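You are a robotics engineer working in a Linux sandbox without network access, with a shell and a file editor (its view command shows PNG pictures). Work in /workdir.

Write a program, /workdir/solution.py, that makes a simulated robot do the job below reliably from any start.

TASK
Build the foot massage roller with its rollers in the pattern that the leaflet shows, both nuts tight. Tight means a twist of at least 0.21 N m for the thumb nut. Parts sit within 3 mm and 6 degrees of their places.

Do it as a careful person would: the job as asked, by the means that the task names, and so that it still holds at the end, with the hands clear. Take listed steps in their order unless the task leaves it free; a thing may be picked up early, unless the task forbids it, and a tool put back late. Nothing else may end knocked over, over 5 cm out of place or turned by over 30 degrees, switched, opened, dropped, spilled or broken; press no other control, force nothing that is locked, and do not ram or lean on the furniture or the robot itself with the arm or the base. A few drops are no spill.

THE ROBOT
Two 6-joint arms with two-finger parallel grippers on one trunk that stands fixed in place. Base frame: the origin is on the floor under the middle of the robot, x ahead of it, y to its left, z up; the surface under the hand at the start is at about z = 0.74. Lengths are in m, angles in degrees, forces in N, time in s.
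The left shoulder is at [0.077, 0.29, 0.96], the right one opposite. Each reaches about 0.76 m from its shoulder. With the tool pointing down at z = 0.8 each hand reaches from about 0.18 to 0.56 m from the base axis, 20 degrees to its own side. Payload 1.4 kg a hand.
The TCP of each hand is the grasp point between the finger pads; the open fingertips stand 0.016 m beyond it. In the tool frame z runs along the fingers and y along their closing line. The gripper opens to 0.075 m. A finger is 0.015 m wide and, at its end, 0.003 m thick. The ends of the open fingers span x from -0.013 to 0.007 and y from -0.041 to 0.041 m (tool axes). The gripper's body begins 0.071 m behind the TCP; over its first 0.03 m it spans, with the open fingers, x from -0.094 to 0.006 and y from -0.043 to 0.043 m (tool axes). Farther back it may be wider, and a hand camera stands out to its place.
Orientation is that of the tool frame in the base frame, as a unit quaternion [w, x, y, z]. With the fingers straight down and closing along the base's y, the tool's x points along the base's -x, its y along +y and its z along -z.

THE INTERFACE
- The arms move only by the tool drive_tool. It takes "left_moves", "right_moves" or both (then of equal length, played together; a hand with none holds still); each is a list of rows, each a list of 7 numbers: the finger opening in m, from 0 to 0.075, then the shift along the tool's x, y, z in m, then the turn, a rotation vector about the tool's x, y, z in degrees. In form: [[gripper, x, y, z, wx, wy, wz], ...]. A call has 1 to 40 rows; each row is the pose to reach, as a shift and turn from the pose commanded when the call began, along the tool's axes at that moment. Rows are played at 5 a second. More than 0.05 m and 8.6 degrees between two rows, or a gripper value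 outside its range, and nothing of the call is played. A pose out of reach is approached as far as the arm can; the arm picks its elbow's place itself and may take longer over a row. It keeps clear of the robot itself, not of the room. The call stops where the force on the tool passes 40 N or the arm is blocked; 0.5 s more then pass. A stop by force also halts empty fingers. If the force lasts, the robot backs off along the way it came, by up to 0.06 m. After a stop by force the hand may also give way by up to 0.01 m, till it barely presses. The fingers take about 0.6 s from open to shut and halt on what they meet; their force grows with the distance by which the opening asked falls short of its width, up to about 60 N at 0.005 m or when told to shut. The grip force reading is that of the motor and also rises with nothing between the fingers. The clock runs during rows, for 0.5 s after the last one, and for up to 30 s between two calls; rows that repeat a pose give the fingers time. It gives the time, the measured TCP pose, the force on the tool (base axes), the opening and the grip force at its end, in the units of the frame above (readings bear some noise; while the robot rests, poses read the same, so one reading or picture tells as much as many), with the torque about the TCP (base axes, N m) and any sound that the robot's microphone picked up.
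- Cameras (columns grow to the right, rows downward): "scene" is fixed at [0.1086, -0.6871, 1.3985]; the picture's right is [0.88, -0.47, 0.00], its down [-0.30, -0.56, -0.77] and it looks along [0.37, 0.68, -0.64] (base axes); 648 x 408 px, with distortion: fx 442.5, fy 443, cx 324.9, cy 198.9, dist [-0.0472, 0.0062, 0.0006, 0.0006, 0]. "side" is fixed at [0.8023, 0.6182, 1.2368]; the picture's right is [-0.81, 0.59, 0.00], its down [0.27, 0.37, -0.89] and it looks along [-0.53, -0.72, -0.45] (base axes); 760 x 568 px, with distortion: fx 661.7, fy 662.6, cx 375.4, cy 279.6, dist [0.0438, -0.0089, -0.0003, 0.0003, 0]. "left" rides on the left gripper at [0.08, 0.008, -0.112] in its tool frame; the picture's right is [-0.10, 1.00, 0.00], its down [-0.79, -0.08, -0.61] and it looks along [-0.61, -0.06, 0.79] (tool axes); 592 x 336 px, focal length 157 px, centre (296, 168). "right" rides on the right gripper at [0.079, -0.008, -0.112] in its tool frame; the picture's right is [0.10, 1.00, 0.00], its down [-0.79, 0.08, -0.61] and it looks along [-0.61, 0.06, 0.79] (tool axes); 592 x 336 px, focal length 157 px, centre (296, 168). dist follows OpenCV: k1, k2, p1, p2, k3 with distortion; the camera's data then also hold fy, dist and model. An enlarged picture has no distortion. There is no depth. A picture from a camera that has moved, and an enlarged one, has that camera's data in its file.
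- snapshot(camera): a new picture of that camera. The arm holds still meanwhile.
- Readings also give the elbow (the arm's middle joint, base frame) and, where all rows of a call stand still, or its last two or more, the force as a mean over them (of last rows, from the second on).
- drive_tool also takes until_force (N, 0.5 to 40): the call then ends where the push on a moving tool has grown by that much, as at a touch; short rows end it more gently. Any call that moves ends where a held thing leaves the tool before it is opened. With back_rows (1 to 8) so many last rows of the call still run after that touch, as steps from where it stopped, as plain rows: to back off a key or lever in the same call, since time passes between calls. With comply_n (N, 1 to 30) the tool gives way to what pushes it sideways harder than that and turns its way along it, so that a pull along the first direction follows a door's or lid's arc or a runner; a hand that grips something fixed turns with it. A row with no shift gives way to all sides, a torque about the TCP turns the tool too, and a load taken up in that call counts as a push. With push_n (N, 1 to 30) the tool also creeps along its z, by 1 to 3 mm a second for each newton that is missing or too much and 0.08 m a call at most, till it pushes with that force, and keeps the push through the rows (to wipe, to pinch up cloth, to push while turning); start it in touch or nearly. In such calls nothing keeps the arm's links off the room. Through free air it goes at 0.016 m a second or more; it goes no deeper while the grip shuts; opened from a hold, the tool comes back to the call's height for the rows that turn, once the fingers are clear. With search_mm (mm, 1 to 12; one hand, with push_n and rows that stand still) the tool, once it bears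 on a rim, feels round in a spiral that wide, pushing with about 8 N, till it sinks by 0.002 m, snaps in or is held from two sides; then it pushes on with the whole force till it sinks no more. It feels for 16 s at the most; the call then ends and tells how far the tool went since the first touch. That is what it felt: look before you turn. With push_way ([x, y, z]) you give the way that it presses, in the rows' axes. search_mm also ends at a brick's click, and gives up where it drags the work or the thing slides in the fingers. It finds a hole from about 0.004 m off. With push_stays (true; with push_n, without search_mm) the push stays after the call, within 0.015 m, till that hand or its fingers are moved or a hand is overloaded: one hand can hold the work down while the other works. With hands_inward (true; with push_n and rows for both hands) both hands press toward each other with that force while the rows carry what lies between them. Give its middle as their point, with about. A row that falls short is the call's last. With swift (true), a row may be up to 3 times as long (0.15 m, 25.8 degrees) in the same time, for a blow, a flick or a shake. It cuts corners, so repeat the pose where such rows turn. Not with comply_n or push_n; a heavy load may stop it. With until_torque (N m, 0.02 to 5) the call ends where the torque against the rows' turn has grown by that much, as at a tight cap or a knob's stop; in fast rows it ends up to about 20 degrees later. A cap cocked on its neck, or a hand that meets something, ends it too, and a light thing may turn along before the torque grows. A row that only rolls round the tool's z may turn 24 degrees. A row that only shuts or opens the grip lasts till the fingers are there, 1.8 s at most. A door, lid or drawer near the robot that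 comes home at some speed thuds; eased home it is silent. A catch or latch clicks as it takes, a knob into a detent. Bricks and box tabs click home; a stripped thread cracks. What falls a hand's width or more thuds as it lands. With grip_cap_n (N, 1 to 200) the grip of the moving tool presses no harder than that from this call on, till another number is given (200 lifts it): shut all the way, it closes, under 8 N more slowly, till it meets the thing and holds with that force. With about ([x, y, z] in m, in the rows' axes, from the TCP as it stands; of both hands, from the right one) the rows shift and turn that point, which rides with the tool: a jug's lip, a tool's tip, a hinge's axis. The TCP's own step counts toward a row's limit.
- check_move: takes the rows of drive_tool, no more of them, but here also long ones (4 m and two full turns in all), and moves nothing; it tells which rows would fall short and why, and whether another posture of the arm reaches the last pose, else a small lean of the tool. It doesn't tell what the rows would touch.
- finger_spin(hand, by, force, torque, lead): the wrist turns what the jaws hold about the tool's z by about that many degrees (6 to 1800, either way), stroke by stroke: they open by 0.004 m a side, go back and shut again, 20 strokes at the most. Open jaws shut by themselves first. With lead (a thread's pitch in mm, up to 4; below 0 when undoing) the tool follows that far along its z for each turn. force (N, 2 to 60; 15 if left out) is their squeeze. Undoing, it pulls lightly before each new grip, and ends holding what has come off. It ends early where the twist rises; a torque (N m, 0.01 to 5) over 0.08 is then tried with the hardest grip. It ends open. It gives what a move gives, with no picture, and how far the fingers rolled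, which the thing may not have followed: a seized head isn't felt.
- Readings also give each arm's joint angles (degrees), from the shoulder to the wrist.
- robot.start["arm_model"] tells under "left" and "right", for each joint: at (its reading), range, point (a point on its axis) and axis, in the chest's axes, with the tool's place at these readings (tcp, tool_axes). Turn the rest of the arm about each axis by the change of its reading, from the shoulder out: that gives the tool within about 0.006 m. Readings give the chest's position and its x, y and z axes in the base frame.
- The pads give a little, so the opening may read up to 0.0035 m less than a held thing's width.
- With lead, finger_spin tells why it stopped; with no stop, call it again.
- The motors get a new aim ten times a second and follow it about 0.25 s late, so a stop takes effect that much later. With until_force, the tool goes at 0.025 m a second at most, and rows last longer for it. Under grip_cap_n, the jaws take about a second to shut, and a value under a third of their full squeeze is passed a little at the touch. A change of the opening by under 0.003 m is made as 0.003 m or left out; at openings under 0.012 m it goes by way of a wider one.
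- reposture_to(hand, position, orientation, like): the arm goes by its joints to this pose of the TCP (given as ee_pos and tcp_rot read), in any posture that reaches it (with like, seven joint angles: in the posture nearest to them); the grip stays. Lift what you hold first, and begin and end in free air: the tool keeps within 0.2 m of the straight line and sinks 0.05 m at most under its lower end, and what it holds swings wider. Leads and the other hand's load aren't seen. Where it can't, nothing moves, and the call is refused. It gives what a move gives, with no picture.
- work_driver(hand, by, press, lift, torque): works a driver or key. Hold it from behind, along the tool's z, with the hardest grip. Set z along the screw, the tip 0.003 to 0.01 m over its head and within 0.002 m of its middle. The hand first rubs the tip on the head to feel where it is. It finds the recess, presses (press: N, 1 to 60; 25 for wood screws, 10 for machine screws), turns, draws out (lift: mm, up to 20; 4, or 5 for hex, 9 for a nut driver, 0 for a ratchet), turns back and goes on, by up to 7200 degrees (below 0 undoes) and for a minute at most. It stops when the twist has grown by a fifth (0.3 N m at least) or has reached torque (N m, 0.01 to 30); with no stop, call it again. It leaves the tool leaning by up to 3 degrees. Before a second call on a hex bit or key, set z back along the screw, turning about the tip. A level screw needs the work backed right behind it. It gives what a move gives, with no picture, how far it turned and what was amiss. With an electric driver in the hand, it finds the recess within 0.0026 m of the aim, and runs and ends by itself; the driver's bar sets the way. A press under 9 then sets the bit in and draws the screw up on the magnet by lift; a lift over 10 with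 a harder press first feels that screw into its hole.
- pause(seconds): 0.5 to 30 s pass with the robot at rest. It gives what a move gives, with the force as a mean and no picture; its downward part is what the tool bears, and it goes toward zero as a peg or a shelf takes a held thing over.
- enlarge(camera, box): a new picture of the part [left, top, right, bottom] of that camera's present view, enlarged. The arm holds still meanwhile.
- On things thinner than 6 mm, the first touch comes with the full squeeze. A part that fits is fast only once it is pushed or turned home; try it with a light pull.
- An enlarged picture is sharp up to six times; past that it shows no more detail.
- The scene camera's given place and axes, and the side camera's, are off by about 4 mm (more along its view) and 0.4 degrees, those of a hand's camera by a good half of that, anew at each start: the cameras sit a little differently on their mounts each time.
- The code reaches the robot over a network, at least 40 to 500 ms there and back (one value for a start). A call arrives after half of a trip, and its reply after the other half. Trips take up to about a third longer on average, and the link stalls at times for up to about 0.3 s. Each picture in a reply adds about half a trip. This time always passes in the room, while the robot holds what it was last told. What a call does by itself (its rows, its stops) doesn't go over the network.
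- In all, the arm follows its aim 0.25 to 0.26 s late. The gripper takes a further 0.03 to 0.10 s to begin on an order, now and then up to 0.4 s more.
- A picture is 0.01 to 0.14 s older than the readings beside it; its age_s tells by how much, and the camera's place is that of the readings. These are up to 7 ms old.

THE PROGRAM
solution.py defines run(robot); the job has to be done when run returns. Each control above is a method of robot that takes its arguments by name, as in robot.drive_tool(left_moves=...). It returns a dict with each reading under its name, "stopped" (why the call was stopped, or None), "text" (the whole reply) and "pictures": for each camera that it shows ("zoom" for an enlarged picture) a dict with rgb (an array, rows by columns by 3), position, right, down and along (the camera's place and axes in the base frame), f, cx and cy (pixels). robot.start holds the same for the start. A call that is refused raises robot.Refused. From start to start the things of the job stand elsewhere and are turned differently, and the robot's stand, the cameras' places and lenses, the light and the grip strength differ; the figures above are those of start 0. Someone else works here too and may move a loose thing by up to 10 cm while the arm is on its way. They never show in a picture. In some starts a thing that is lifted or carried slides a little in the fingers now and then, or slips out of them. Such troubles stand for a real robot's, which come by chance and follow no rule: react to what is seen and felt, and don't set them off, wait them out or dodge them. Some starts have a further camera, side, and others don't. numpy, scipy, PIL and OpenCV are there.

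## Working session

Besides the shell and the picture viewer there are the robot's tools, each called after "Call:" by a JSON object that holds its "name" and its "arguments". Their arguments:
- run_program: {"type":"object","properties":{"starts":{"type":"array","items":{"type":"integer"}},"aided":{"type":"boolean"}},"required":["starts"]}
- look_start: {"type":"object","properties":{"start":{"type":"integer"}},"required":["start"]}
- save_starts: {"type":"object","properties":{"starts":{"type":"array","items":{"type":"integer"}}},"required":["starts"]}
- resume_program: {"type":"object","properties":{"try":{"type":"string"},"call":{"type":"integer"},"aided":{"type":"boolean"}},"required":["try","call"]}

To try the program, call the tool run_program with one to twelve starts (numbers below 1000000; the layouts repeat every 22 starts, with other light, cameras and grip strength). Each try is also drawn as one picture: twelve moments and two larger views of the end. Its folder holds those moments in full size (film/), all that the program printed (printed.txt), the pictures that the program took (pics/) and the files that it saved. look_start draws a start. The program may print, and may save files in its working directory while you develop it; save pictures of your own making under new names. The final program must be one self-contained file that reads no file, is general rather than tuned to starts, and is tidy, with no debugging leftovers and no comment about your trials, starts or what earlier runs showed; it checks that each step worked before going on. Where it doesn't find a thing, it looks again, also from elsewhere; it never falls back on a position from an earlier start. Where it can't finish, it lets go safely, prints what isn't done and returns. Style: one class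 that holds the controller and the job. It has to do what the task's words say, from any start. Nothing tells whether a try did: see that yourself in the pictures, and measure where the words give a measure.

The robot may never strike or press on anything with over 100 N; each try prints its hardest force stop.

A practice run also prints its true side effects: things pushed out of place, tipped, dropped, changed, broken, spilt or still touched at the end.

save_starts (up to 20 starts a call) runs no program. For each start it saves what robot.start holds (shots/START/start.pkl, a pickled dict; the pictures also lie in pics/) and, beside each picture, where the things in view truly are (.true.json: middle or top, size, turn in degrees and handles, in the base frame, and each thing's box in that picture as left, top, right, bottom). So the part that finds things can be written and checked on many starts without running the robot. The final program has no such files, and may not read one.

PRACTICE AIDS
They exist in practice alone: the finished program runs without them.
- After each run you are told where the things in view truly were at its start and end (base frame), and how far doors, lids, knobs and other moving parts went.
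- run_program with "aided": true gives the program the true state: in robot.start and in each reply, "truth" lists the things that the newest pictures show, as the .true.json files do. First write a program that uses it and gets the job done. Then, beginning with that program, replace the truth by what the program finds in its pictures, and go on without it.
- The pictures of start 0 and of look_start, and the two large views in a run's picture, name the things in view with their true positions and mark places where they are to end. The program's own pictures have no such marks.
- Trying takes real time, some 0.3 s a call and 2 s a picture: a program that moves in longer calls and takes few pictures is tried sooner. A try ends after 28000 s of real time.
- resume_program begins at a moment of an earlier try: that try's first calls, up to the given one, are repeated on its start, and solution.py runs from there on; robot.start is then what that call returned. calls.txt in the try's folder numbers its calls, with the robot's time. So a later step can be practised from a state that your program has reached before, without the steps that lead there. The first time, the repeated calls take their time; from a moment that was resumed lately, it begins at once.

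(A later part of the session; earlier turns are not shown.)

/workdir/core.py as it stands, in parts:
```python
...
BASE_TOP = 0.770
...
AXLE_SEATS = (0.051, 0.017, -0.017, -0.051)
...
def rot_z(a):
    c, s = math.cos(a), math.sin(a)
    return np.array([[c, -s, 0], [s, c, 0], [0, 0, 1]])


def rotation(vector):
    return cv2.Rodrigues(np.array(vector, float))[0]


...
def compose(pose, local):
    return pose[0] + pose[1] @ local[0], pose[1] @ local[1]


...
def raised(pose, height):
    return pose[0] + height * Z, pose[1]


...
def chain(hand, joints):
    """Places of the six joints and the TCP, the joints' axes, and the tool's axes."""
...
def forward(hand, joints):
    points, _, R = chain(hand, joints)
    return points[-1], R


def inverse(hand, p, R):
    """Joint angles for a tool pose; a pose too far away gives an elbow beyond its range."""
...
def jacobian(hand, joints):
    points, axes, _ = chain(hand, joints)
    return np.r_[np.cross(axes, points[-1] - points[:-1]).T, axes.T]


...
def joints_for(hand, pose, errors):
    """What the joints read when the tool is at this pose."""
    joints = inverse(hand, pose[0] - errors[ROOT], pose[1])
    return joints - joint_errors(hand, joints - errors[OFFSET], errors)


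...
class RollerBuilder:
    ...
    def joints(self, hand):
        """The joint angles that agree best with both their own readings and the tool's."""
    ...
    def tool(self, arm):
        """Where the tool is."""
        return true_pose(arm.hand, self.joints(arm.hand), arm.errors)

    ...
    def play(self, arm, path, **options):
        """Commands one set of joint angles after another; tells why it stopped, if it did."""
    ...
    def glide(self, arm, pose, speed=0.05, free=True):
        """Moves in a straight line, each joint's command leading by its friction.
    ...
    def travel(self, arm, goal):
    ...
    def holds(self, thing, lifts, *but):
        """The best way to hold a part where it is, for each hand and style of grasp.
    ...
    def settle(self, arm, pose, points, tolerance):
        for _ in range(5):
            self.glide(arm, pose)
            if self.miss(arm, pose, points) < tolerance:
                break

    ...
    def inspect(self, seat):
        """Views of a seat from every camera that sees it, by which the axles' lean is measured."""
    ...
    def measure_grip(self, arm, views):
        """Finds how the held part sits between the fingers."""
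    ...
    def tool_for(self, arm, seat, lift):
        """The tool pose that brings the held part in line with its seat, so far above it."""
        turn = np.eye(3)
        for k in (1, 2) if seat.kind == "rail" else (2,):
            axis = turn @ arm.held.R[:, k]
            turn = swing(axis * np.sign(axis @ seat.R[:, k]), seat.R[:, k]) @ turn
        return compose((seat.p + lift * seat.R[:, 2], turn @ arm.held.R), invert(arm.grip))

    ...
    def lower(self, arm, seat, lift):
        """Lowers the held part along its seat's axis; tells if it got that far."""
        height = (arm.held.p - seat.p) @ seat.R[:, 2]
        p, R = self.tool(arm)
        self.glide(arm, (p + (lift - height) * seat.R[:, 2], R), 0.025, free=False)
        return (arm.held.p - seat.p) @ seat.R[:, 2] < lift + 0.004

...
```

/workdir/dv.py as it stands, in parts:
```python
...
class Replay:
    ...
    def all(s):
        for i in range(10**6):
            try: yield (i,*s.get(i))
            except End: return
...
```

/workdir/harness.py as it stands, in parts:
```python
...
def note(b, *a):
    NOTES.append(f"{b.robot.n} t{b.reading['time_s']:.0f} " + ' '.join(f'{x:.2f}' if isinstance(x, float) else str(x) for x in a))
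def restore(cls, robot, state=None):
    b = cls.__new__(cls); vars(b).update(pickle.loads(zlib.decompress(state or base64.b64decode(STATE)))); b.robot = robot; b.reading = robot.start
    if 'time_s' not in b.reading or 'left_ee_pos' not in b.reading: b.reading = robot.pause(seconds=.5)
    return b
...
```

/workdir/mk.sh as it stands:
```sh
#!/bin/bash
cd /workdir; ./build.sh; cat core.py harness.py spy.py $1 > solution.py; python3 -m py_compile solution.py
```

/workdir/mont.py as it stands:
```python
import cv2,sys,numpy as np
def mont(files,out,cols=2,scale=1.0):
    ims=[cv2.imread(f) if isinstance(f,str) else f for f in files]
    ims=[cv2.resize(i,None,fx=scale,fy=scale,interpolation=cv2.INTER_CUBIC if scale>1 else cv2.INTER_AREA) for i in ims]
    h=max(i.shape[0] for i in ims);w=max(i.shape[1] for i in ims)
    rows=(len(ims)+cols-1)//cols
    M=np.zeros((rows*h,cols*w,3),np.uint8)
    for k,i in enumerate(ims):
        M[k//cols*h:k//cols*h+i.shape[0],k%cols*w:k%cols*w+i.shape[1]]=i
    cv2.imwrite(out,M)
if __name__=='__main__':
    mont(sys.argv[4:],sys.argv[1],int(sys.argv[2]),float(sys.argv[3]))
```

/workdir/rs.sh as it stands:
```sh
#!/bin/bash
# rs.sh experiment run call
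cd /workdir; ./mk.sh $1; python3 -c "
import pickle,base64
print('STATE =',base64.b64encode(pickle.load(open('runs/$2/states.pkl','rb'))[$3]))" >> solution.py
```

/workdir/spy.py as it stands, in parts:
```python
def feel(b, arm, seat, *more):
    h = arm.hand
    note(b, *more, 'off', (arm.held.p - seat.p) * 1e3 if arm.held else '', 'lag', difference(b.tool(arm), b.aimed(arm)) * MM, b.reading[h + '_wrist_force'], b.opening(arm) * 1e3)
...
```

```bash
cd /workdir && cat runs/016_start17/notes.txt | cut -c1-220; head -c 6000 runs/016_start2/notes.txt | cut -c1-200
```

```text
53 t71 [['ribbed', 'fluted', 'fluted', 'ribbed'], ['knobbly', 'knobbly', 'knobbly', 'knobbly'], ['ribbed', 'fluted', 'fluted', 'ribbed']] 19 [ 401. -120.  770.] ['scene', 'side']
53 t71 MARK 
53 t71 choose axle [ 0.09 -0.2   0.04] right (30, 0.008) 1.52 1.87 0.00 22
59 t112  settle 10.64 1 0.36
61 t116 pick 0.72 7.00
61 t116 MARK held
66 t120  seen ['le', 'ri', 'sc', 'si'] [-1.58 -0.35 -0.06 -0.19 -0.16 -0.  ] 159 0.96
71 t129  settle 5.98 5 0.78
75 t129  seen ['le', 'ri', 'sc', 'si'] [-0.16  0.89 -0.05 -0.12 -0.02 -0.  ] 163 0.93
80 t138  settle 1.29 5 1.29
84 t138  seen ['le', 'ri', 'sc', 'si'] [-0.4  -0.23 -0.53 -0.02  0.13 -0.  ] 162 0.92
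86 t143  settle 1.52 2 0.27
90 t143  seen ['le', 'ri', 'sc', 'si'] [ 0.04 -0.06 -0.24 -0.04  0.02  0.  ] 166 0.92
91 t148  lower 6.00 False off [ 1.37  0.55 13.5 ] lag [ 0.88  0.87  7.49  0.21 -0.22 -0.07] [-0.5, -0.8, 5.5] 7.00
96 t149  seen ['le', 'ri', 'sc', 'si'] [ 0.91 -1.31 -0.11  0.11  0.07 -0.  ] 162 0.92
101 t158  settle 1.67 5 0.99
105 t158  seen ['le', 'ri', 'sc', 'si'] [-0.5   0.4   0.18 -0.02 -0.03  0.  ] 166 0.93
106 t162  lower 6.00 False off [ 0.32 -0.58 11.96] lag [ 0.67 -0.03  5.96  0.03 -0.03 -0.04] [-0.6, 0.7, 5.2] 7.00
111 t163  seen ['le', 'ri', 'sc', 'si'] [ 0.91 -0.47  1.49  0.16 -0.21 -0.  ] 159 0.97
116 t172  settle 1.92 5 0.53
120 t172  seen ['le', 'ri', 'sc', 'si'] [-0.2  -0.14 -0.65 -0.15  0.11 -0.  ] 161 0.95
124 t180  settle 0.93 4 0.36
128 t180  seen ['le', 'ri', 'sc', 'si'] [ 0.06  0.06 -0.04  0.04 -0.   -0.  ] 164 0.96
129 t184  lower 6.00 False off [ 2.27  1.09 14.39] lag [ 1.86  0.69  8.37  0.21 -0.3  -0.08] [-0.2, -0.2, 5.2] 7.00
134 t185  seen ['le', 'ri', 'sc', 'si'] [-0.46 -0.01 -0.89 -0.09  0.13 -0.  ] 167 0.93
139 t194  settle 3.08 5 0.75
143 t194  seen ['le', 'ri', 'sc', 'si'] [-0.09  0.83  0.42 -0.01  0.02 -0.  ] 164 0.94
144 t198  lower 6.00 False off [ 1.07  0.16 13.34] lag [ 0.45 -0.29  7.33  0.11 -0.25 -0.09] [-1.2, -0.3, 4.1] 7.00
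149 t200  seen ['le', 'ri', 'sc', 'si'] [-0.51 -0.26 -0.4  -0.07  0.08 -0.  ] 167 0.94
150 t204  lower 6.00 False off [ 3.17  2.19 13.78] lag [ 2.42  1.65  7.7   0.6  -0.85 -0.1 ] [-0.4, -0.4, 3.4] 7.00
155 t205  seen ['le', 'ri', 'sc', 'si'] [-0.12 -0.   -0.49  0.02 -0.02  0.  ] 166 0.94
159 t213  settle 2.52 4 0.35
163 t213  seen ['le', 'ri', 'sc', 'si'] [-0.    0.42  0.86  0.07 -0.05 -0.  ] 166 0.96
168 t222  settle 0.91 5 3.56
172 t222  seen ['le', 'ri', 'sc', 'si'] [-0.17  0.4  -0.05  0.06  0.01 -0.  ] 166 0.93
176 t229  settle 3.45 4 0.42
180 t229  seen ['le', 'ri', 'sc', 'si'] [-0.4   0.27  0.33 -0.02  0.08  0.  ] 165 0.96
181 t234  lower 6.00 False off [-0.3   0.87 12.72] lag [-0.15  0.49  6.72  0.03  0.01  0.1 ] [-0.2, -0.1, 6.1] 7.00
Traceback (most recent call last):
  File "solution.py", line 1423, in run
    try: main(r)
         ~~~~^^^
  File "solution.py", line 1458, in main
    A = [mount(b, b.seat('axle', y, .755, BASE_TOP)) for y in AXLE_SEATS]
         ~~~~~^^^^^^^^^^^^^^^^^^^^^^^^^^^^^^^^^^^^^^
  File "solution.py", line 1452, in mount
    thing, take, put = b.choose(seat); b.pick(thing, take); mark(b, 'held'); b.insert(put, seat); b.release(put.arm, seat)
                                                                             ~~~~~~~~^^^^^^^^^^^
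  File "solution.py", line 1366, in insert
    raise Setback(f"the {seat.kind} does not go into its place")
<run_path>.Setback: the axle does not go into its place

53 t59 [['ribbed', 'fluted', 'fluted', 'ribbed'], ['knobbly', 'knobbly', 'knobbly', 'knobbly'], ['ribbed', 'fluted', 'fluted', 'ribbed']] 19 [449.  81. 770.] ['scene', 'side']
53 t59 MARK 
53 t59 choose axle [ 0.08 -0.29  0.04] right (40, 0.008) 1.71 1.91 0.00 60
60 t100  settle 10.81 2 0.73
62 t104 pick 0.70 7.00
62 t104 MARK held
67 t108  seen ['le', 'ri', 'sc', 'si'] [ 1.07 -2.18 -3.68 -0.52  0.3  -0.  ] 166 0.94
72 t115  settle 5.90 5 1.05
76 t115  seen ['le', 'ri', 'sc', 'si'] [ 0.62 -0.46  0.46 -0.06 -0.12  0.  ] 165 0.89
81 t121  settle 1.46 5 0.95
85 t121  seen ['le', 'ri', 'sc', 'si'] [-0.2   0.35 -0.03 -0.12 -0.13 -0.  ] 169 0.92
90 t128  settle 1.13 5 3.09
94 t128  seen ['le', 'ri', 'sc', 'si'] [-1.65  1.37  0.13  0.06  0.09  0.  ] 166 0.91
96 t131  settle 3.06 2 0.52
100 t131  seen ['le', 'ri', 'sc', 'si'] [-0.6   0.72  0.3  -0.06 -0.03  0.  ] 164 0.94
103 t136  settle 1.08 3 0.53
104 t137  lower 6.00 False off [ 1.58  2.88 14.07] lag [ 1.36  2.43  7.94  0.76 -0.72  0.01] [0.4, 0.3, 1.9] 7.00
109 t138  seen ['le', 'ri', 'sc', 'si'] [ 0.19 -0.08 -0.85  0.08  0.05 -0.  ] 168 0.92
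113 t144  settle 2.77 4 0.46
117 t144  seen ['le', 'ri', 'sc', 'si'] [-0.1  -0.06  0.68  0.06 -0.   -0.  ] 169 0.91
118 t147  lower 6.00 False off [ 1.83  2.7  13.71] lag [ 1.07  2.35  7.63  0.46 -0.54  0.04] [0.1, 0.6, 3.3] 7.00
123 t148  seen ['le', 'ri', 'sc', 'si'] [ 0.54 -0.52 -0.41 -0.03  0.18 -0.  ] 162 0.90
128 t155  settle 4.30 5 1.00
132 t155  seen ['le', 'ri', 'sc', 'si'] [-0.04  0.15  1.24  0.05 -0.17 -0.  ] 165 0.92
137 t161  settle 1.19 5 1.34
141 t161  seen ['le', 'ri', 'sc', 'si'] [ 0.05  0.09  0.17 -0.13 -0.15 -0.  ] 169 0.95
146 t168  settle 1.57 5 1.29
150 t168  seen ['le', 'ri', 'sc', 'si'] [ 0.55 -0.68 -5.71 -0.01  0.05 -0.  ] 157 0.87
155 t174  settle 1.97 5 1.60
159 t174  seen ['le', 'ri', 'sc', 'si'] [-0.66  0.45  5.18 -0.12  0.05 -0.  ] 164 0.90
164 t181  settle 2.24 5 0.14
165 t183  lower 6.00 True off [-0.23 -0.53  7.33] lag [-0.32 -0.37  1.37 -0.18 -0.07 -0.  ] [0.5, -0.5, 1.3] 7.00
166 t184  lower 0.00 True off [-0.26 -0.56  1.23] lag [-0.04 -0.04  1.25  0.04 -0.04 -0.  ] [0.4, 0.5, 1.0] 7.00
172 t187 left [ 0.1  -0.31  0.7 ] [-0.01 -0.06] 152 0.93 0.56
172 t187 MARK 
172 t187 choose axle [ 0.08 -0.25  0.04] right (30, 0.008) 1.53 1.87 0.00 60
181 t200  settle 10.82 5 0.60
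183 t203 pick 0.71 7.00
183 t203 MARK held
188 t207  seen ['le', 'ri', 'sc', 'si'] [ 1.25 -2.92 -2.86 -1.02 -1.13  0.04] 149 0.85
193 t213  settle 10.60 5 1.92
197 t213  seen ['le', 'ri', 'sc', 'si'] [-0.74  1.22 -5.18  0.51  0.9  -0.  ] 141 0.88
202 t220  settle 2.12 5 3.98
206 t220  seen ['le', 'ri', 'sc', 'si'] [ 1.3  -1.27  5.24  0.07  0.19 -0.  ] 145 0.95
211 t227  settle 4.70 5 1.45
215 t227  seen ['le', 'ri', 'sc', 'si'] [-0.05  0.02  0.67  0.08  0.02  0.  ] 148 0.90
220 t233  settle 1.44 5 0.23
224 t233  seen ['le', 'ri', 'sc', 'si'] [ 0.35 -0.54 -0.36 -0.08  0.02  0.  ] 147 0.90
225 t236  lower 6.00 False off [ 0.91 -0.08 12.22] lag [ 0.48  0.3   6.22  0.11 -0.14  0.02] [0.5, 0.5, 4.3] 7.00
230 t237  seen ['le', 'ri', 'sc', 'si'] [ 0.04  0.1  -0.43  0.07 -0.01  0.  ] 148 0.93
231 t240  lower 6.00 False off [ 1.73  1.33 12.87] lag [ 1.67  1.61  6.82  0.51 -0.38  0.04] [1.7, 1.9, 5.8] 7.00
236 t241  seen ['le', 'ri', 'sc', 'si'] [ 0.44 -0.01  1.97 -0.02 -0.03 -0.  ] 145 0.88
241 t247  settle 1.38 5 1.42
245 t247  seen ['le', 'ri', 'sc', 'si'] [-0.25 -0.18 -1.63 -0.23  0.08  0.  ] 149 0.88
246 t250  settle 0.80 1 0.54
250 t250  seen ['le', 'ri', 'sc', 'si'] [-1.08  0.46 -0.2  -0.02 -0.14 -0.  ] 149 0.87
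251 t252  lower 6.00 False off [-0.88  0.66 11.64] lag [-0.15  0.53  5.65 -0.01 -0.14  0.01] [3.0, 1.9, 4.5] 7.00
256 t254  seen ['le', 'ri', 'sc', 'si'] [-0.54  1.    0.87 -0.08  0.01  0.  ] 146 0.90
261 t260  settle 2.17 5 0.57
265 t260  seen ['le', 'ri', 'sc', 'si'] [-0.73  0.66 -0.93  0.25  0.17  0.  ] 147 0.90
267 t264  settle 1.18 2 0.13
271 t264  seen ['le', 'ri', 'sc', 'si'] [ 0.17  0.05  1.35 -0.1   0.04  0.  ] 150 0.90
272 t266  lower 6.00 True off [-1.02  0.4   7.67] lag [-1.03  0.35  1.69 -0.02  0.    0.12] [1.0, 0.8, 1.0] 7.00
273 t267  lower 0.00 True off [-1.05  0.55  2.86] lag [-0.03  0.08  2.86  0.13 -0.04  0.02] [0.3, 0.4, 1.7] 7.00
279 t270 left [ 0.08 -0.26  0.53] [ 0.04 -0.06] 140 0.86 0.55
279 t270 MARK 
279 t270 choose axle [ 0.08 -0.2   0.04] right (30, 0.008) 1.53 1.83 0.00 70
285 t279  settle 10.97 2 1.00
287 t282 pick 0.71 7.00
287 t282 MARK held
292 t286  seen ['le', 'ri', 'sc', 'si'] [ 1.79 -4.6   0.03 -0.7   0.17  0.  ] 137 0.90
295 t291  settle 9.16 3 0.54
299 t291  seen ['le', 'ri', 'sc', 'si'] [ 0.29  0.24 -6.64  0.    0.01 -0.  ] 139 0.86
304 t297  settle 1.96 5 0.59
308 t297  seen ['le', 'ri', 'sc', 'si'] [-1.26  1.22  5.81 -0.01  0.02 -0.  ] 143 0.95
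313 t304  settle 2.13 5 1.14
317 t304  seen ['le', 'ri', 'sc', 'si'] [-0.88  1.03 -3.67 -0.19 -0.2   0.  ] 136 0.82
322 t311  settle 2.18 5 0.47
326 t311  seen ['le', 'ri', 'sc', 'si'] [ 0.11 -0.4   3.57  0.37  0.32  0.  ] 148 0.94
331 t318  settle 1.14 5 3.04
332 t319  lower 6.00 False off [ 0.18 -0.13 11.25] lag [-1.77 -0.88  5.29 -0.    0.38  0.02] [1.2, 0.1, 4.3] 7.00
337 t320  seen ['le', 'ri', 'sc', 'si'] [ 1.93 -1.18  0.28  0.14 -0.16 -0.  ] 141 0.98
342 t327  settle 2.44 5 0.33
346 t327  seen ['le', 'ri', 'sc', 'si'] [-0.12 -0.4   0.23 -0.11  0.05  0.  ] 146 0.95
347 t330  lower 6.00 True off [ 0.16 -0.29  9.06] lag [0.06 0.44 3.07 0.01 0.   0.02] [0.0, -0.1, 1.9] 7.00
348 t331  lower 0.00 True off [0.33 0.03 0.2 ] lag [ 0.35  0.49  0.23 -0.16  0.17  0.02] [-0.2, 1.3, 1.5] 7.00
354 t334 left [ 0.17 -0.18  0.44] [0.16 0.06] 134 0.95 0.58
354 t334 MARK 
354 t334 choose axle [ 0.08 -0.15  0.04] right (30, 0.008) 1.47 2.14 0.00 10
360 t342  settle 11.74 2 0.99
362 t346 pick 0.72 7.00
362 t346 MARK held
367 t348  seen ['le', 'ri', 'sc', 'si'] [ 0.29 -2.2  -0.97 -0.14  0.37 -0.  ] 139 0.94
372 t355  settle 4.61 5 1.38
376 t355  seen ['le', 'ri', 'sc', 'si'] [-0.16 -0.34 -5.95  0.68 -1.33  0.01] 135 0.84
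380 t361  set
```

View /workdir/start0/pics/000_side.png

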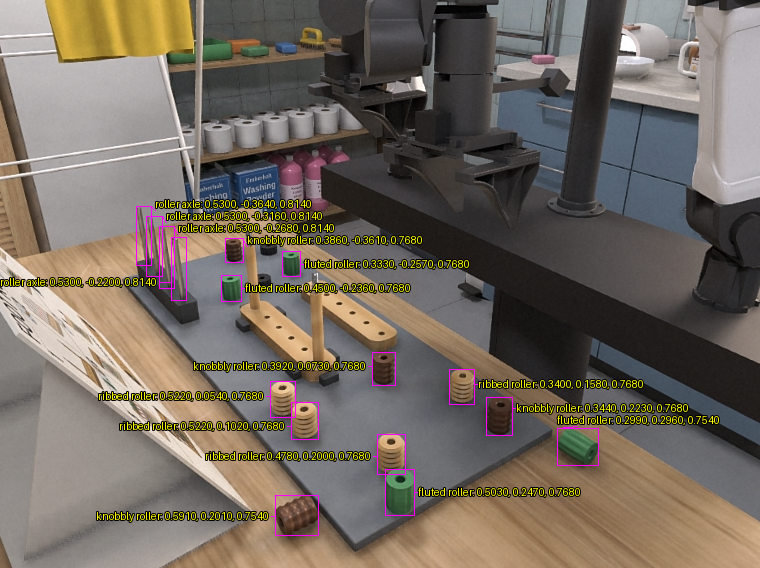

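```bash
cd /workdir && cat > x5.py <<'E'

def wiggle(b, arm, radius, turns=2, n=6):
    p, R = forward(arm.hand, arm.command)
    path = [inverse(arm.hand, p + radius * rot_z(a)[:, 0], R) for a in np.arange(turns * n) * 2 * math.pi / n]
    b.play(arm, [*path, arm.command, arm.command])
def main(robot):
    b = restore(B, robot); arm = b.arms['right']
    seat = b.seat('axle', AXLE_SEATS[0], .755, BASE_TOP)
    put = b.holds(seat, (seat.entry + .02, 0))[('right', (30, .008))]
    b.travel(arm, joints_for(arm.hand, raised(put.pose, seat.entry + 0.015), arm.errors))
    for trial in range(12):
        seat = b.seat('axle', AXLE_SEATS[trial % 2], .755, BASE_TOP)
        b.glide(arm, b.tool_for(arm, seat, seat.entry + .006))
        for _ in range(2):
            b.measure_grip(arm, b.inspect(seat))
            b.settle(arm, b.tool_for(arm, seat, seat.entry + .004), seat.p[None] - .043 * Z, .0012)
        if not b.lower(arm, seat, .006):
            s = trial % 3
            if s == 0:
                for k in range(2):
                    b.play(arm, [inverse(arm.hand, *raised(forward(arm.hand, arm.command), -d)) for d in (.004, .008, .008)]); feel(b, arm, seat, '  push')
                    if (arm.held.p - seat.p)[2] < .009: break
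            else:
                for r in (.003, .005):
                    wiggle(b, arm, r); feel(b, arm, seat, '  wiggle', r * 1e3)
                    if (arm.held.p - seat.p)[2] < .010: break
        b.glide(arm, raised(b.tool(arm), .024 - (arm.held.p - seat.p)[2]))
    for trial in range(3):
        b.measure_grip(arm, b.inspect(seat))
        g = b.tool_for(arm, seat, seat.entry + .002)
        b.settle(arm, (g[0] + .002 * rot_z(2 * trial)[:, 0], g[1]), seat.p[None] - .043 * Z, .0012); feel(b, arm, seat, '  before')
        b.reading = robot.drive_tool(right_moves=[[0] * 7] * 3, push_n=8, search_mm=5, push_way=(-b.tool(arm)[1][2]).tolist())
        arm.held.p, arm.held.R = compose(b.tool(arm), arm.grip)
        feel(b, arm, seat, '  search'); note(b, b.reading['stopped'], b.reading['text'][:300])
        arm.command = arm.aim = b.joints(arm.hand)
        b.glide(arm, raised(b.tool(arm), .024 - (arm.held.p - seat.p)[2])); feel(b, arm, seat, '  up')
        for _ in range(3): b.glide(arm, b.tool_for(arm, seat, seat.entry + .01)); feel(b, arm, seat, '  up')
E
./rs.sh x5.py 016_start17 61; sed -n 58,64p runs/016_start17/calls.txt | cut -c1-150
```

```text
58 110.3 s drive_tool
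59 112.2 s drive_tool
60 113.6 s drive_tool
61 115.9 s drive_tool
62 120.2 s drive_tool
63 120.6 s enlarge
64 121.2 s enlarge
```

Call:
{"name": "resume_program", "arguments": {"try": "016_start17", "call": 61, "aided": true}}

```text
start 17: the program ran to its end; ended at 418 s after 230 calls; force stops 0; side effects: foot roller axle2 is still touched; picture: runs/017_start17/film.png
truly, at the start (base frame, m): roller axle middle [0.48, -0.27, 0.814], turned -90.0 degrees; roller axle middle [0.48, -0.318, 0.814], turned -90.0 degrees; roller axle middle [0.48, -0.366, 0.814], turned -90.0 degrees; roller axle middle [0.48, -0.414, 0.814], turned -90.0 degrees; ribbed roller middle [0.221, -0.072, 0.754], turned -89.0 degrees; fluted roller middle [0.22, 0.115, 0.754], turned 96.0 degrees; fluted roller middle [0.417, -0.286, 0.768], turned 132.0 degrees; ribbed roller middle [0.459, 0.178, 0.768], turned 136.0 degrees; knobbly roller middle [0.292, 0.131, 0.768], turned 140.0 degrees; knobbly roller middle [0.299, 0.19, 0.768], turned -137.0 degrees; knobbly roller middle [0.266, -0.331, 0.768], turned 114.0 degrees; knobbly roller middle [0.415, 0.024, 0.768], turned 4.0 degrees; ribbed roller middle [0.501, 0.105, 0.768], turned 57.0 degrees; fluted roller middle [0.496, -0.011, 0.768], turned -164.0 degrees; fluted roller middle [0.347, -0.313, 0.768], turned 177.0 degrees; ribbed roller middle [0.219, -0.006, 0.754], turned 88.0 degrees
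truly, at the end (base frame, m): roller axle middle [0.48, -0.27, 0.814], turned -90.0 degrees; roller axle middle [0.399, -0.103, 0.842], turned -59.0 degrees; roller axle middle [0.48, -0.366, 0.814], turned -90.0 degrees; roller axle middle [0.48, -0.414, 0.814], turned -90.0 degrees; ribbed roller middle [0.221, -0.072, 0.754], turned -89.0 degrees; fluted roller middle [0.22, 0.115, 0.754], turned 96.0 degrees; fluted roller middle [0.417, -0.286, 0.768], turned 132.0 degrees; ribbed roller middle [0.459, 0.178, 0.768], turned 136.0 degrees; knobbly roller middle [0.292, 0.131, 0.768], turned 140.0 degrees; knobbly roller middle [0.299, 0.19, 0.768], turned -137.0 degrees; knobbly roller middle [0.266, -0.331, 0.768], turned 114.0 degrees; knobbly roller middle [0.415, 0.024, 0.768], turned 4.0 degrees; ribbed roller middle [0.501, 0.105, 0.768], turned 57.0 degrees; fluted roller middle [0.496, -0.011, 0.768], turned -164.0 degrees; fluted roller middle [0.347, -0.313, 0.768], turned 177.0 degrees; ribbed roller middle [0.219, -0.006, 0.754], turned 88.0 degrees
calls 230 real 929 cpu 19
```

```bash
cd /workdir && grep -v -e seen -e settle runs/017_start17/notes.txt | cut -c1-330; ls runs/017_start17/pics | tail -5
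```

```text
15 t134  lower 6.00 False off [ 1.69  2.17 11.2 ] lag [ 1.52  1.55  5.13  0.42 -0.61 -0.02] [-2.3, -1.2, 4.5] 7.00
16 t136   push off [ 1.97  2.31 10.77] lag [ 1.74  1.66  4.69  0.46 -0.68 -0.02] [-1.4, -0.2, 8.7] 7.00
17 t137   push off [ 4.12  3.84 10.21] lag [ 3.36  2.9   4.07  0.79 -1.26 -0.04] [-1.2, -1.0, 13.7] 7.00
31 t151  lower 6.00 False off [ 3.46  2.49 13.66] lag [ 2.78  1.67  7.58  0.53 -0.73 -0.03] [-0.1, 0.6, 6.7] 7.00
32 t155   wiggle 3.00 off [ 3.85  1.51 13.83] lag [ 2.84  0.64  7.71  0.6  -1.12 -0.09] [-2.3, -0.1, 5.1] 7.00
33 t158   wiggle 5.00 off [ 5.23  3.34 13.55] lag [ 3.82  1.99  7.35  1.14 -1.6   0.13] [-2.4, -1.7, 5.7] 7.00
47 t172  lower 6.00 False off [ 0.88  0.   13.33] lag [ 1.07  0.67  7.32  0.21 -0.18  0.01] [-0.5, 0.5, 6.3] 7.00
48 t176   wiggle 3.00 off [ 0.52 -0.09 12.82] lag [ 0.37  0.53  6.78  0.26 -0.58  0.1 ] [-2.3, -1.4, 4.3] 7.00
49 t180   wiggle 5.00 off [ 0.58 -0.34 12.58] lag [ 0.28  0.14  6.52  0.41 -0.77  0.17] [-3.3, -2.5, 4.4] 7.00
62 t193  lower 6.00 False off [ 1.57  1.65 13.53] lag [ 0.92  0.64  7.48  0.35 -0.51 -0.01] [-1.4, -1.1, 5.2] 7.00
63 t194   push off [ 3.42  2.92 13.26] lag [ 2.4   1.71  7.15  0.59 -0.96  0.01] [-3.3, -1.7, 10.9] 7.00
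64 t196   push off [ 7.63  5.04 12.45] lag [ 5.8   3.4   6.21  1.1  -1.94  0.07] [-3.7, -2.2, 13.2] 7.00
78 t210  lower 6.00 False off [-0.11  0.54 12.91] lag [-0.07  0.76  6.89  0.17 -0.36  0.07] [-0.5, -0.1, 5.4] 7.00
79 t214   wiggle 3.00 off [ 0.2   0.19 12.6 ] lag [ 0.2   0.31  6.57  0.29 -0.42  0.13] [-2.8, -0.9, 4.4] 7.00
80 t217   wiggle 5.00 off [-0.47  0.94 12.1 ] lag [-0.56  0.96  6.06  0.37 -0.55  0.44] [-4.9, -2.3, 6.7] 7.00
93 t230  lower 6.00 True off [-0.57  0.21  6.09] lag [ 0.56  0.49  0.12 -0.05  0.12  0.  ] [-0.1, -0.6, 1.2] 7.00
110 t248  lower 6.00 True off [-0.45 -0.45  6.16] lag [ 0.11 -0.78  0.2  -0.28  0.19 -0.  ] [0.2, 1.4, 0.5] 7.00
125 t263  lower 6.00 True off [-0.96  0.89  5.58] lag [ 0.13  0.41 -0.38 -0.12  0.2   0.05] [0.7, 0.2, 1.6] 7.00
143 t282  lower 6.00 False off [ 2.49  2.02 13.63] lag [ 2.16  2.56  7.55  0.63 -0.7   0.01] [-0.5, -0.1, 6.0] 7.00
144 t286   wiggle 3.00 off [ 3.07  2.01 13.62] lag [ 2.52  2.41  7.5   0.8  -0.96  0.05] [-1.3, -0.7, 5.3] 7.00
145 t290   wiggle 5.00 off [ 5.17  3.08 13.24] lag [ 4.17  3.18  7.05  1.15 -1.5   0.09] [-2.1, -2.6, 5.6] 7.00
159 t304  lower 6.00 False off [ 3.69  3.63 13.47] lag [ 2.9   2.58  7.37  0.54 -0.9   0.04] [-2.2, -1.4, 7.8] 7.00
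160 t305   push off [ 6.23  5.09 13.29] lag [ 4.9   3.7   7.1   0.96 -1.56  0.04] [-1.9, -1.0, 8.2] 7.00
161 t306   push off [11.16  7.73 12.57] lag [ 8.81  5.76  6.18  1.68 -2.81 -0.05] [-3.3, -2.1, 14.2] 6.90
175 t321  lower 6.00 False off [ 3.2   3.05 13.45] lag [ 2.34  1.58  7.37  0.67 -0.69 -0.03] [0.9, -0.6, 5.7] 6.90
176 t324   wiggle 3.00 off [ 4.09  3.16 13.35] lag [ 2.86  1.76  7.23  0.6  -1.14 -0.12] [-1.2, -1.1, 5.2] 6.90
177 t328   wiggle 5.00 off [ 6.78  4.88 13.52] lag [ 5.07  3.05  7.31  1.12 -1.72 -0.08] [-1.7, -1.0, 5.6] 6.90
192 t343  lower 6.00 False off [ 0.17  0.59 12.94] lag [ 0.56  0.32  6.92  0.18 -0.4  -0.04] [-2.1, -1.8, 7.0] 6.90
193 t347   wiggle 3.00 off [-0.65 -0.06  2.6 ] lag [ 0.15 -0.37 -3.39  0.22  0.1  -0.06] [-1.3, 0.6, 0.0] 6.90
200 t354   before off [ 1.22 -0.04 16.88] lag [-0.51  0.06 -0.08 -0.08  0.29 -0.17] [2.7, 2.2, -0.2] 6.90
201 t360   search off [ 2.    0.02 -0.52] lag [  0.58   0.2  -17.44  -0.18   0.67  -0.2 ] [0.6, -0.2, 0.7] 6.90
201 t360 stopped in row 3 (right hand): it sank and bears again, or is held from two sides; the commanded pose is now the measured one time_s: 360.2
left_ee_pos: [0.3632, 0.1825, 0.9937]
left_tcp_rot: [0.333, 0.411, 0.833, -0.165]
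left_wrist_force: [-0.7, -0.2, 0.7]
left_mean force: [1.78, -1.06, 0.6]
left_wrist_torque: [0.03, 0.02, 0.01]
left_finger_gap: 0.075
left_grip_force: 0.0
left_joint angles: [11.5, -12.4, 0.0, 119.2, 37.6,
202 t362   up off [ 2.05  0.19 22.27] lag [ 0.17  0.25 -1.7  -0.08  0.1   0.04] [0.0, 0.6, -1.8] 6.90
203 t363   up off [-1.13 -1.35 23.53] lag [-0.96 -1.14 -1.43 -0.21  0.17 -0.12] [1.5, 1.0, -0.7] 6.90
204 t364   up off [-1.03 -0.8  23.63] lag [-0.78 -0.74 -1.33 -0.06  0.26  0.1 ] [-1.0, -1.1, -1.0] 6.90
205 t366   up off [ 0.86  0.39 25.25] lag [ 0.75  0.34  0.25  0.08 -0.17  0.  ] [0.1, -0.6, -1.1] 6.90
211 t371   before off [-0.11  1.61 17.25] lag [ 0.68 -0.31  0.25  0.18 -0.08 -0.17] [-1.0, -1.1, -0.3] 6.90
212 t389   search off [18.49 12.3  12.67] lag [14.31  7.27 -5.4   4.17 -6.18 -0.95] [-6.9, -1.6, 12.2] 6.90
212 t389 None time_s: 389.3
left_ee_pos: [0.3631, 0.1825, 0.9937]
left_tcp_rot: [0.333, 0.411, 0.833, -0.165]
left_wrist_force: [0.3, -0.2, 0.5]
left_mean force: [0.04, -0.09, 0.0]
left_wrist_torque: [-0.02, 0.02, 0.03]
left_finger_gap: 0.075
left_grip_force: 0.1
left_joint angles: [11.5, -12.4, 0.0, 119.2, 37.6,
213 t391   up off [16.47 10.4  14.25] lag [-1.18 -1.41 -9.5  -0.6   1.02  0.07] [-1.3, 0.6, 0.5] 6.90
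214 t392   up off [-5.38 -3.16 14.09] lag [ -4.05  -2.21 -10.74  -1.15   1.58   0.26] [-3.3, -2.4, -0.3] 6.90
215 t394   up off [-4.47 -4.03 14.28] lag [ -3.    -3.24 -10.54  -0.95   1.75   0.1 ] [-2.3, 0.2, 0.1] 6.90
216 t395   up off [-5.66 -3.19 14.33] lag [ -4.1   -2.31 -10.48  -1.04   1.87  -0.1 ] [-2.2, -1.5, 0.2] 6.90
225 t404   before off [-6.09 -4.52 13.75] lag [-3.72 -2.59 -3.12 -0.5   1.26  0.13] [-0.8, -0.5, 7.1] 6.90
226 t412   search off [-0.78  0.58 -0.45] lag [ -0.92   2.15 -17.61   0.01  -1.81  -0.39] [0.9, 1.1, -0.2] 6.90
226 t412 stopped in row 3 (right hand): it sank and bears again, or is held from two sides; the commanded pose is now the measured one time_s: 411.9
left_ee_pos: [0.3631, 0.1823, 0.9937]
left_tcp_rot: [0.332, 0.411, 0.832, -0.166]
left_wrist_force: [-0.2, 0.1, -0.4]
left_mean force: [0.05, -0.16, 0.06]
left_wrist_torque: [0.02, 0.0, -0.01]
left_finger_gap: 0.075
left_grip_force: 0.1
left_joint angles: [11.5, -12.4, 0.0, 119.2, 37.6
227 t414   up off [-0.23  0.07 25.85] lag [ 0.47 -0.49  1.85  0.01 -0.13 -0.05] [0.6, -0.4, -2.0] 6.90
228 t415   up off [-2.32  0.55 19.59] lag [-1.62  0.77 -5.32 -0.25  0.82  0.15] [-1.1, -0.8, 0.5] 6.90
229 t416   up off [-0.26 -2.31 22.83] lag [-0.15 -2.07 -2.13 -0.24  0.11 -0.35] [1.4, 2.9, -1.4] 6.90
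230 t417   up off [-1.16  0.18 24.3 ] lag [-1.13  0.17 -0.68  0.05  0.   -0.15] [1.2, -0.1, -1.7] 6.90
315_zoom.png
316_zoom.json
316_zoom.png
317_zoom.json
317_zoom.png
```

```bash
cd /workdir && cat > tmp/k1.py <<'E'
from dv import *
import zlib
def rp(r,h):
    w,*xyz=r[h+'_tcp_rot'];return np.array(r[h+'_ee_pos']),Rotation.from_quat([*xyz,w]).as_matrix()
h='right';cmd=None;O=[]
for run,last in (('016_start17',61),('017_start17',200)):
    R=Replay(run)
    if cmd is None: cmd=rp(R.start,h)
    for i,n,k,r in R.all():
        if i>last: break
        if n=='drive_tool' and h+'_moves' in k:
            m=k[h+'_moves'][-1];cmd=compose(cmd,(np.array(m[1:4]),rotation(np.radians(m[4:]))))
            q=inverse(h,*rp(r,h));w=np.r_[r[h+'_wrist_force'],r[h+'_wrist_torque']]
            O.append((inverse(h,*cmd)-q,-jacobian(h,q).T@w))
L,T=map(np.array,zip(*O))
for j in range(6):
    a=np.polyfit(L[:,j],T[:,j],1);b=np.polyfit(T[:,j],L[:,j],1);print(j,a,1/b[0],np.std(T[:,j]-np.polyval(a,L[:,j])),np.degrees([L[:,j].min(),L[:,j].max()]))
E
./py tmp/k1.py
```

```text
0 [30.88  0.05] 183.32633098871855 0.2198238288874952 [-0.53  0.36]
1 [48.29  0.2 ] 78.6101518081908 0.7114585204288364 [-1.18  3.3 ]
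2 [69.67  0.12] 91.86604825235801 0.5004380310011107 [-1.53  2.04]
3 [-9.24 -0.02] -129.50408176826772 0.46789385277876056 [-3.03  1.27]
4 [-5.09  0.02] -61.50973034943688 0.09854367318453532 [-0.56  0.9 ]
5 [ 7.55 -0.  ] 19.08152072393987 0.045776408187112747 [-0.67  0.68]
```

```bash
cd /workdir && cat >> tmp/k1.py <<'E'
cmd=None
for run,last in (('016_start17',61),('017_start17',200)):
    R=Replay(run)
    if cmd is None: cmd=rp(R.start,h)
    for i,n,k,r in R.all():
        if i>last: break
        if n=='drive_tool' and h+'_moves' in k:
            m=k[h+'_moves'][-1];cmd=compose(cmd,(np.array(m[1:4]),rotation(np.radians(m[4:]))))
            q=inverse(h,*rp(r,h));w=np.r_[r[h+'_wrist_force'],r[h+'_wrist_torque']]
            if last==200 and i in (14,15,16,17,62,63,64,159,160,161): print(i,np.degrees(inverse(h,*cmd)-q),w,-jacobian(h,q).T@w)
print(chain(h,q)[0],np.degrees(q))
E
./py tmp/k1.py | tail -18
```

```text
5 [ 7.55 -0.  ] 19.08152072393987 0.045776408187112747 [-0.67  0.68]
14 [-0.39 -1.16 -0.57  0.42  0.65  0.55] [-0.3   0.8  -2.   -0.04 -0.04 -0.03] [-0.31 -0.75 -0.56 -0.11 -0.09  0.03]
15 [-0.09  0.99  0.74 -0.87  0.01  0.08] [-2.3  -1.2   4.5  -0.12  0.19  0.01] [-0.15  1.34  0.37 -0.39 -0.04 -0.03]
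16 [-0.11  1.79  1.57 -2.4   0.06  0.08] [-1.4  -0.2   8.7  -0.23  0.34 -0.02] [-0.25  2.89  1.97  0.1  -0.05  0.01]
17 [-0.21  2.66  2.04 -3.03  0.32  0.14] [-1.2  -1.   13.7  -0.33  0.48 -0.01] [ 0.06  4.68  3.32  0.36  0.12 -0.05]
62 [ 0.02  1.62  0.85 -1.46  0.04 -0.02] [-1.4  -1.1   5.2  -0.11  0.19 -0.01] [ 0.1   1.58  0.88 -0.08  0.06 -0.02]
63 [-0.02  2.47  1.63 -2.6   0.11 -0.04] [-3.3  -1.7  10.9  -0.25  0.37 -0.04] [-0.06  3.34  1.89 -0.12  0.06 -0.02]
64 [ 0.02  3.3   1.98 -2.63  0.15 -0.1 ] [-3.7  -2.2  13.2  -0.25  0.46 -0.01] [ 0.    4.12  2.4  -0.03  0.05 -0.03]
159 [-0.19  1.37  1.07 -0.95  0.3   0.09] [-2.2  -1.4   7.8  -0.15  0.28  0.01] [ 0.01  2.39  1.41  0.01  0.03 -0.03]
160 [-0.13  2.41  1.47 -1.47  0.21 -0.02] [-1.9  -1.    8.2  -0.21  0.32  0.  ] [-0.05  2.53  1.66  0.12  0.03 -0.03]
161 [-0.12  3.24  1.68 -1.13  0.37 -0.  ] [-3.3  -2.1  14.2  -0.27  0.5   0.  ] [ 0.04  4.52  2.94  0.34  0.07 -0.03]
[[ 0.06 -0.3   0.96]
 [ 0.08 -0.29  0.96]
 [ 0.1  -0.27  1.22]
 [ 0.29 -0.15  1.1 ]
 [ 0.33 -0.13  1.04]
 [ 0.33 -0.13  1.04]
 [ 0.39 -0.1   0.89]] [ 32.24   6.9   35.62 -81.52  -5.32  -9.55]
```

```bash
cd /workdir && cat > x5.py <<'E'

STIFF = np.array([80, 80, 80, 10, 10, 10])
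def coax(b, arm, point, F, rho, turns=1.5, n=6):
    q = b.joints(arm.hand); lever = point - b.tool(arm)[0]; J = jacobian(arm.hand, q)
    fs = [-F * Z] + [rho * rot_z(a)[:, 0] - F * Z for a in np.arange(turns * n) * 2 * math.pi / n] + [-F * Z]
    b.play(arm, [*[q + J.T @ np.r_[f, np.cross(lever, f)] / STIFF for f in fs], arm.command, arm.command], swift=True)
def main(robot):
    b = restore(B, robot); arm = b.arms['right']
    seat = b.seat('axle', AXLE_SEATS[0], .755, BASE_TOP)
    put = b.holds(seat, (seat.entry + .02, 0))[('right', (30, .008))]
    b.travel(arm, joints_for(arm.hand, raised(put.pose, seat.entry + 0.015), arm.errors))
    tip = lambda: arm.held.p - .062 * arm.held.R[:, 2]
    for trial in range(14):
        seat = b.seat('axle', AXLE_SEATS[trial % 2], .755, BASE_TOP)
        b.glide(arm, b.tool_for(arm, seat, seat.entry + .006))
        b.measure_grip(arm, b.inspect(seat))
        b.settle(arm, b.tool_for(arm, seat, seat.entry + .003), seat.p[None] - .043 * Z, .0012)
        t0 = tip(); ok = b.lower(arm, seat, .006); t1 = tip(); g = arm.grip; e = arm.errors, arm.cov
        b.measure_grip(arm, b.inspect(seat)); o = seat.p - .062 * Z
        note(b, 'TIP', ok, (t0 - o) * 1e3, (t1 - o) * 1e3, (tip() - o) * 1e3)
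        if not ok:
            for r in (0, 1.5, 3, 4.5):
                coax(b, arm, tip(), 5, r, 1.5 if r else .2); feel(b, arm, seat, '  coax', r)
                if (arm.held.p - seat.p)[2] < .010: break
        b.glide(arm, raised(b.tool(arm), .024 - (arm.held.p - seat.p)[2]))
E
./rs.sh x5.py 016_start17 61
```

```text
(no output)
```

Call:
{"name": "resume_program", "arguments": {"try": "016_start17", "call": 61, "aided": true}}

```text
start 17: the program ran to its end; ended at 340 s after 201 calls; force stops 0; side effects: foot roller axle2 is still touched; picture: runs/018_start17/film.png
truly, at the start (base frame, m): roller axle middle [0.48, -0.27, 0.814], turned -90.0 degrees; roller axle middle [0.48, -0.318, 0.814], turned -90.0 degrees; roller axle middle [0.48, -0.366, 0.814], turned -90.0 degrees; roller axle middle [0.48, -0.414, 0.814], turned -90.0 degrees; ribbed roller middle [0.221, -0.072, 0.754], turned -89.0 degrees; fluted roller middle [0.22, 0.115, 0.754], turned 96.0 degrees; fluted roller middle [0.417, -0.286, 0.768], turned 132.0 degrees; ribbed roller middle [0.459, 0.178, 0.768], turned 136.0 degrees; knobbly roller middle [0.292, 0.131, 0.768], turned 140.0 degrees; knobbly roller middle [0.299, 0.19, 0.768], turned -137.0 degrees; knobbly roller middle [0.266, -0.331, 0.768], turned 114.0 degrees; knobbly roller middle [0.415, 0.024, 0.768], turned 4.0 degrees; ribbed roller middle [0.501, 0.105, 0.768], turned 57.0 degrees; fluted roller middle [0.496, -0.011, 0.768], turned -164.0 degrees; fluted roller middle [0.347, -0.313, 0.768], turned 177.0 degrees; ribbed roller middle [0.219, -0.006, 0.754], turned 88.0 degrees
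truly, at the end (base frame, m): roller axle middle [0.48, -0.27, 0.814], turned -90.0 degrees; roller axle middle [0.397, -0.077, 0.841], turned -65.0 degrees; roller axle middle [0.48, -0.366, 0.814], turned -90.0 degrees; roller axle middle [0.48, -0.414, 0.814], turned -90.0 degrees; ribbed roller middle [0.221, -0.072, 0.754], turned -89.0 degrees; fluted roller middle [0.22, 0.115, 0.754], turned 96.0 degrees; fluted roller middle [0.417, -0.286, 0.768], turned 132.0 degrees; ribbed roller middle [0.459, 0.178, 0.768], turned 136.0 degrees; knobbly roller middle [0.292, 0.131, 0.768], turned 140.0 degrees; knobbly roller middle [0.299, 0.19, 0.768], turned -137.0 degrees; knobbly roller middle [0.266, -0.331, 0.768], turned 114.0 degrees; knobbly roller middle [0.415, 0.024, 0.768], turned 4.0 degrees; ribbed roller middle [0.501, 0.105, 0.768], turned 57.0 degrees; fluted roller middle [0.496, -0.011, 0.768], turned -164.0 degrees; fluted roller middle [0.347, -0.313, 0.768], turned 177.0 degrees; ribbed roller middle [0.219, -0.006, 0.754], turned 88.0 degrees
calls 201 real 683 cpu 22
```

```bash
cd /workdir && grep -v -e seen -e settle -e lower runs/018_start17/notes.txt | sed 's/lag.*//' | cut -c1-230
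```

```text
16 t133 TIP True [-1.58 -1.45 17.36] [-0.61  0.26  7.11] [-0.08 -0.2   7.31]
28 t145 TIP False [-0.66 -0.12 17.36] [-0.16  0.39 12.14] [ 0.18  0.45 12.2 ]
29 t150   coax 0 off [-0.28 -0.12  6.32] 
45 t164 TIP False [-0.92 -0.75 17.24] [-0.31 -0.3  10.96] [-0.12 -0.1  10.95]
46 t169   coax 0 off [ 0.12 -0.15  4.65] 
58 t177 TIP True [-0.86 -0.5  18.47] [-0.72 -0.03  4.9 ] [-0.14 -0.21  2.51]
70 t189 TIP True [ 0.77  0.42 18.5 ] [ 0.26 -0.47  6.22] [-0.04 -0.14  6.08]
84 t204 TIP False [ 0.34 -0.6  17.99] [ 1.04  0.23 12.79] [ 1.19 -0.29 13.83]
85 t209   coax 0 off [ 0.16 -0.2   7.  ] 
97 t218 TIP True [-0.73  0.32 16.53] [-0.04 -0.2   6.26] [-0.11 -0.07  6.45]
109 t229 TIP False [-0.87  0.64 18.26] [-0.43  0.78 11.87] [0.22 0.44 9.89]
110 t234   coax 0 off [-0.36  1.07  3.42] 
123 t244 TIP False [-0.24 -0.64 17.23] [ 0.71 -0.   12.86] [ 0.58  0.04 12.2 ]
124 t249   coax 0 off [-0.07 -0.08  6.48] 
136 t258 TIP False [ 0.49  0.   18.02] [ 0.55  0.26 11.96] [ 0.52  0.26 12.18]
137 t263   coax 0 off [-0.06  0.27  4.84] 
150 t273 TIP False [ 1.09 -0.03 16.88] [ 1.77  0.05 13.77] [ 0.76  0.9  12.13]
151 t278   coax 0 off [-0.31  0.34  4.36] 
164 t288 TIP False [-0.58 -0.52 17.08] [ 0.22  0.11 12.26] [ 0.47 -0.07 12.29]
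165 t293   coax 0 off [ 0.24 -0.29  3.32] 
181 t307 TIP True [ 1.13  0.56 17.94] [ 0.69 -0.75  4.8 ] [-0.08 -0.1   4.88]
196 t323 TIP False [ 0.71  0.58 19.18] [ 4.48  2.14 13.89] [ 4.45  2.07 14.74]
197 t328   coax 0 off [ 3.78  1.92 14.72] 
198 t332   coax 1.50 off [ 4.67  1.28 14.49] 
199 t335   coax 3 off [ 4.44  8.1  14.85] 
200 t338   coax 4.50 off [-2.61 24.99 14.53] 
```

```bash
cd /workdir && cat > tmp/k2.py <<'E'
from dv import *
for run in ('016_start0','016_start2','016_start18'):
    A=[(i,n,k,r) for i,n,k,r in Replay(run).all() if n=='drive_tool']
    i,n,k,r=A[-1];print(run,i,[(a,np.shape(v)) for a,v in k.items()])
    if 'text' in r: print(' | '.join(l for l in r['text'].split('\n') if not any(w in l for w in ('force','torque','gap','chest','icture')))[:900])
    else: print(r,np.array(list(k.values())[0])*[1,1e3,1e3,1e3,1,1,1])
E
./py tmp/k2.py; tail -22 runs/016_start18/notes.txt | head -10 | cut -c1-200
```

```text
016_start0 280 [('right_moves', (18, 7))]
time_s: 316.8 | left_ee_pos: [0.3552, 0.2281, 1.0035] | left_tcp_rot: [0.367, 0.414, 0.817, -0.162] | left_joint angles: [0.5, -17.6, 0.0, 121.9, 40.8, 55.7, -42.2] | left_elbow: [-0.0002, 0.3009, 1.212] | right_ee_pos: [0.3176, 0.0938, 0.8769] | right_tcp_rot: [0.016, -0.622, 0.781, 0.04] | right_joint angles: [57.3, 59.4, 0.0, 38.6, 78.8, 86.3, -19.6] | right_elbow: [0.1939, -0.092, 1.0939] | right hand out of reach, approached as far as the arm can: row 13 (row 13: the arm would meet the other arm; short by 0.019 m and 5.0 degrees) | right joints allow a turn about the tool's z of: [140.0, 0.0]
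016_start2 630 [('left_moves', (16, 7))]
time_s: 611.5 | left_ee_pos: [0.3382, -0.0953, 0.8895] | left_tcp_rot: [0.088, 0.518, 0.851, -0.007] | left_joint angles: [56.7, 54.8, 0.0, 44.3, 71.5, 93.5, -6.3] | left_elbow: [0.189, 0.1029, 1.1121] | left hand out of reach, approached as far as the arm can: row 9 (row 9: the arm would meet the other arm; short by 0.027 m and 2.0 degrees) | right_ee_pos: [0.3492, -0.2184, 1.0067] | right_tcp_rot: [0.352, -0.385, 0.837, 0.163] | right_joint angles: [3.6, -18.3, 0.0, 121.1, 41.7, 59.1, -35.6] | right_elbow: [-0.0029, -0.304, 1.2112] | left joints allow a turn about the tool's z of: [0.0, -120.0]
016_start18 453 [('left_moves', (6, 7))]
{'refused': 'row 1 steps farther than a row can; nothing moved'} [[  0.   -38.23   1.07 -38.58  -1.36  -1.28   0.64]
 [  0.   -43.66   0.06 -44.57  -1.39  -0.89   0.67]
 [  0.   -49.09  -0.97 -50.55  -1.42  -0.5    0.7 ]
 [  0.   -54.51  -2.   -56.53  -1.45  -0.11   0.71]
 [  0.   -59.92  -3.05 -62.52  -1.48   0.29   0.72]
 [  0.   -59.92  -3.05 -62.52  -1.48   0.29   0.72]]
450 t499  lower 100.00 True off [ 0.27 -0.44 99.12] lag [ 0.55 -0.2  -0.89 -0.14 -0.2  -0.1 ] [-0.7, 0.3, 0.8] 26.40
451 t501  lower 75.00 True off [ 1.05  0.11 76.91] lag [ 0.76  0.51  1.9  -0.16 -0.18  0.1 ] [2.4, -0.2, 2.1] 26.40
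452 t503  lower 50.00 False off [ 2.11  0.78 74.58] lag [ 1.04  0.79 24.45 -1.19  0.1   0.52] [3.4, 1.5, 10.9] 26.40
                                 ~~~~~~~~^^^^^^^^^^^
  File "solution.py", line 1365, in insert
    self.glide(arm, self.tool_for(arm, seat, seat.entry + 0.006))
    ~~~~~~~~~~^^^^^^^^^^^^^^^^^^^^^^^^^^^^^^^^^^^^^^^^^^^^^^^^^^^
  File "solution.py", line 1021, in glide
    stopped = self.play(arm, path + arm.friction * lead)
  File "solution.py", line 1001, in play
```

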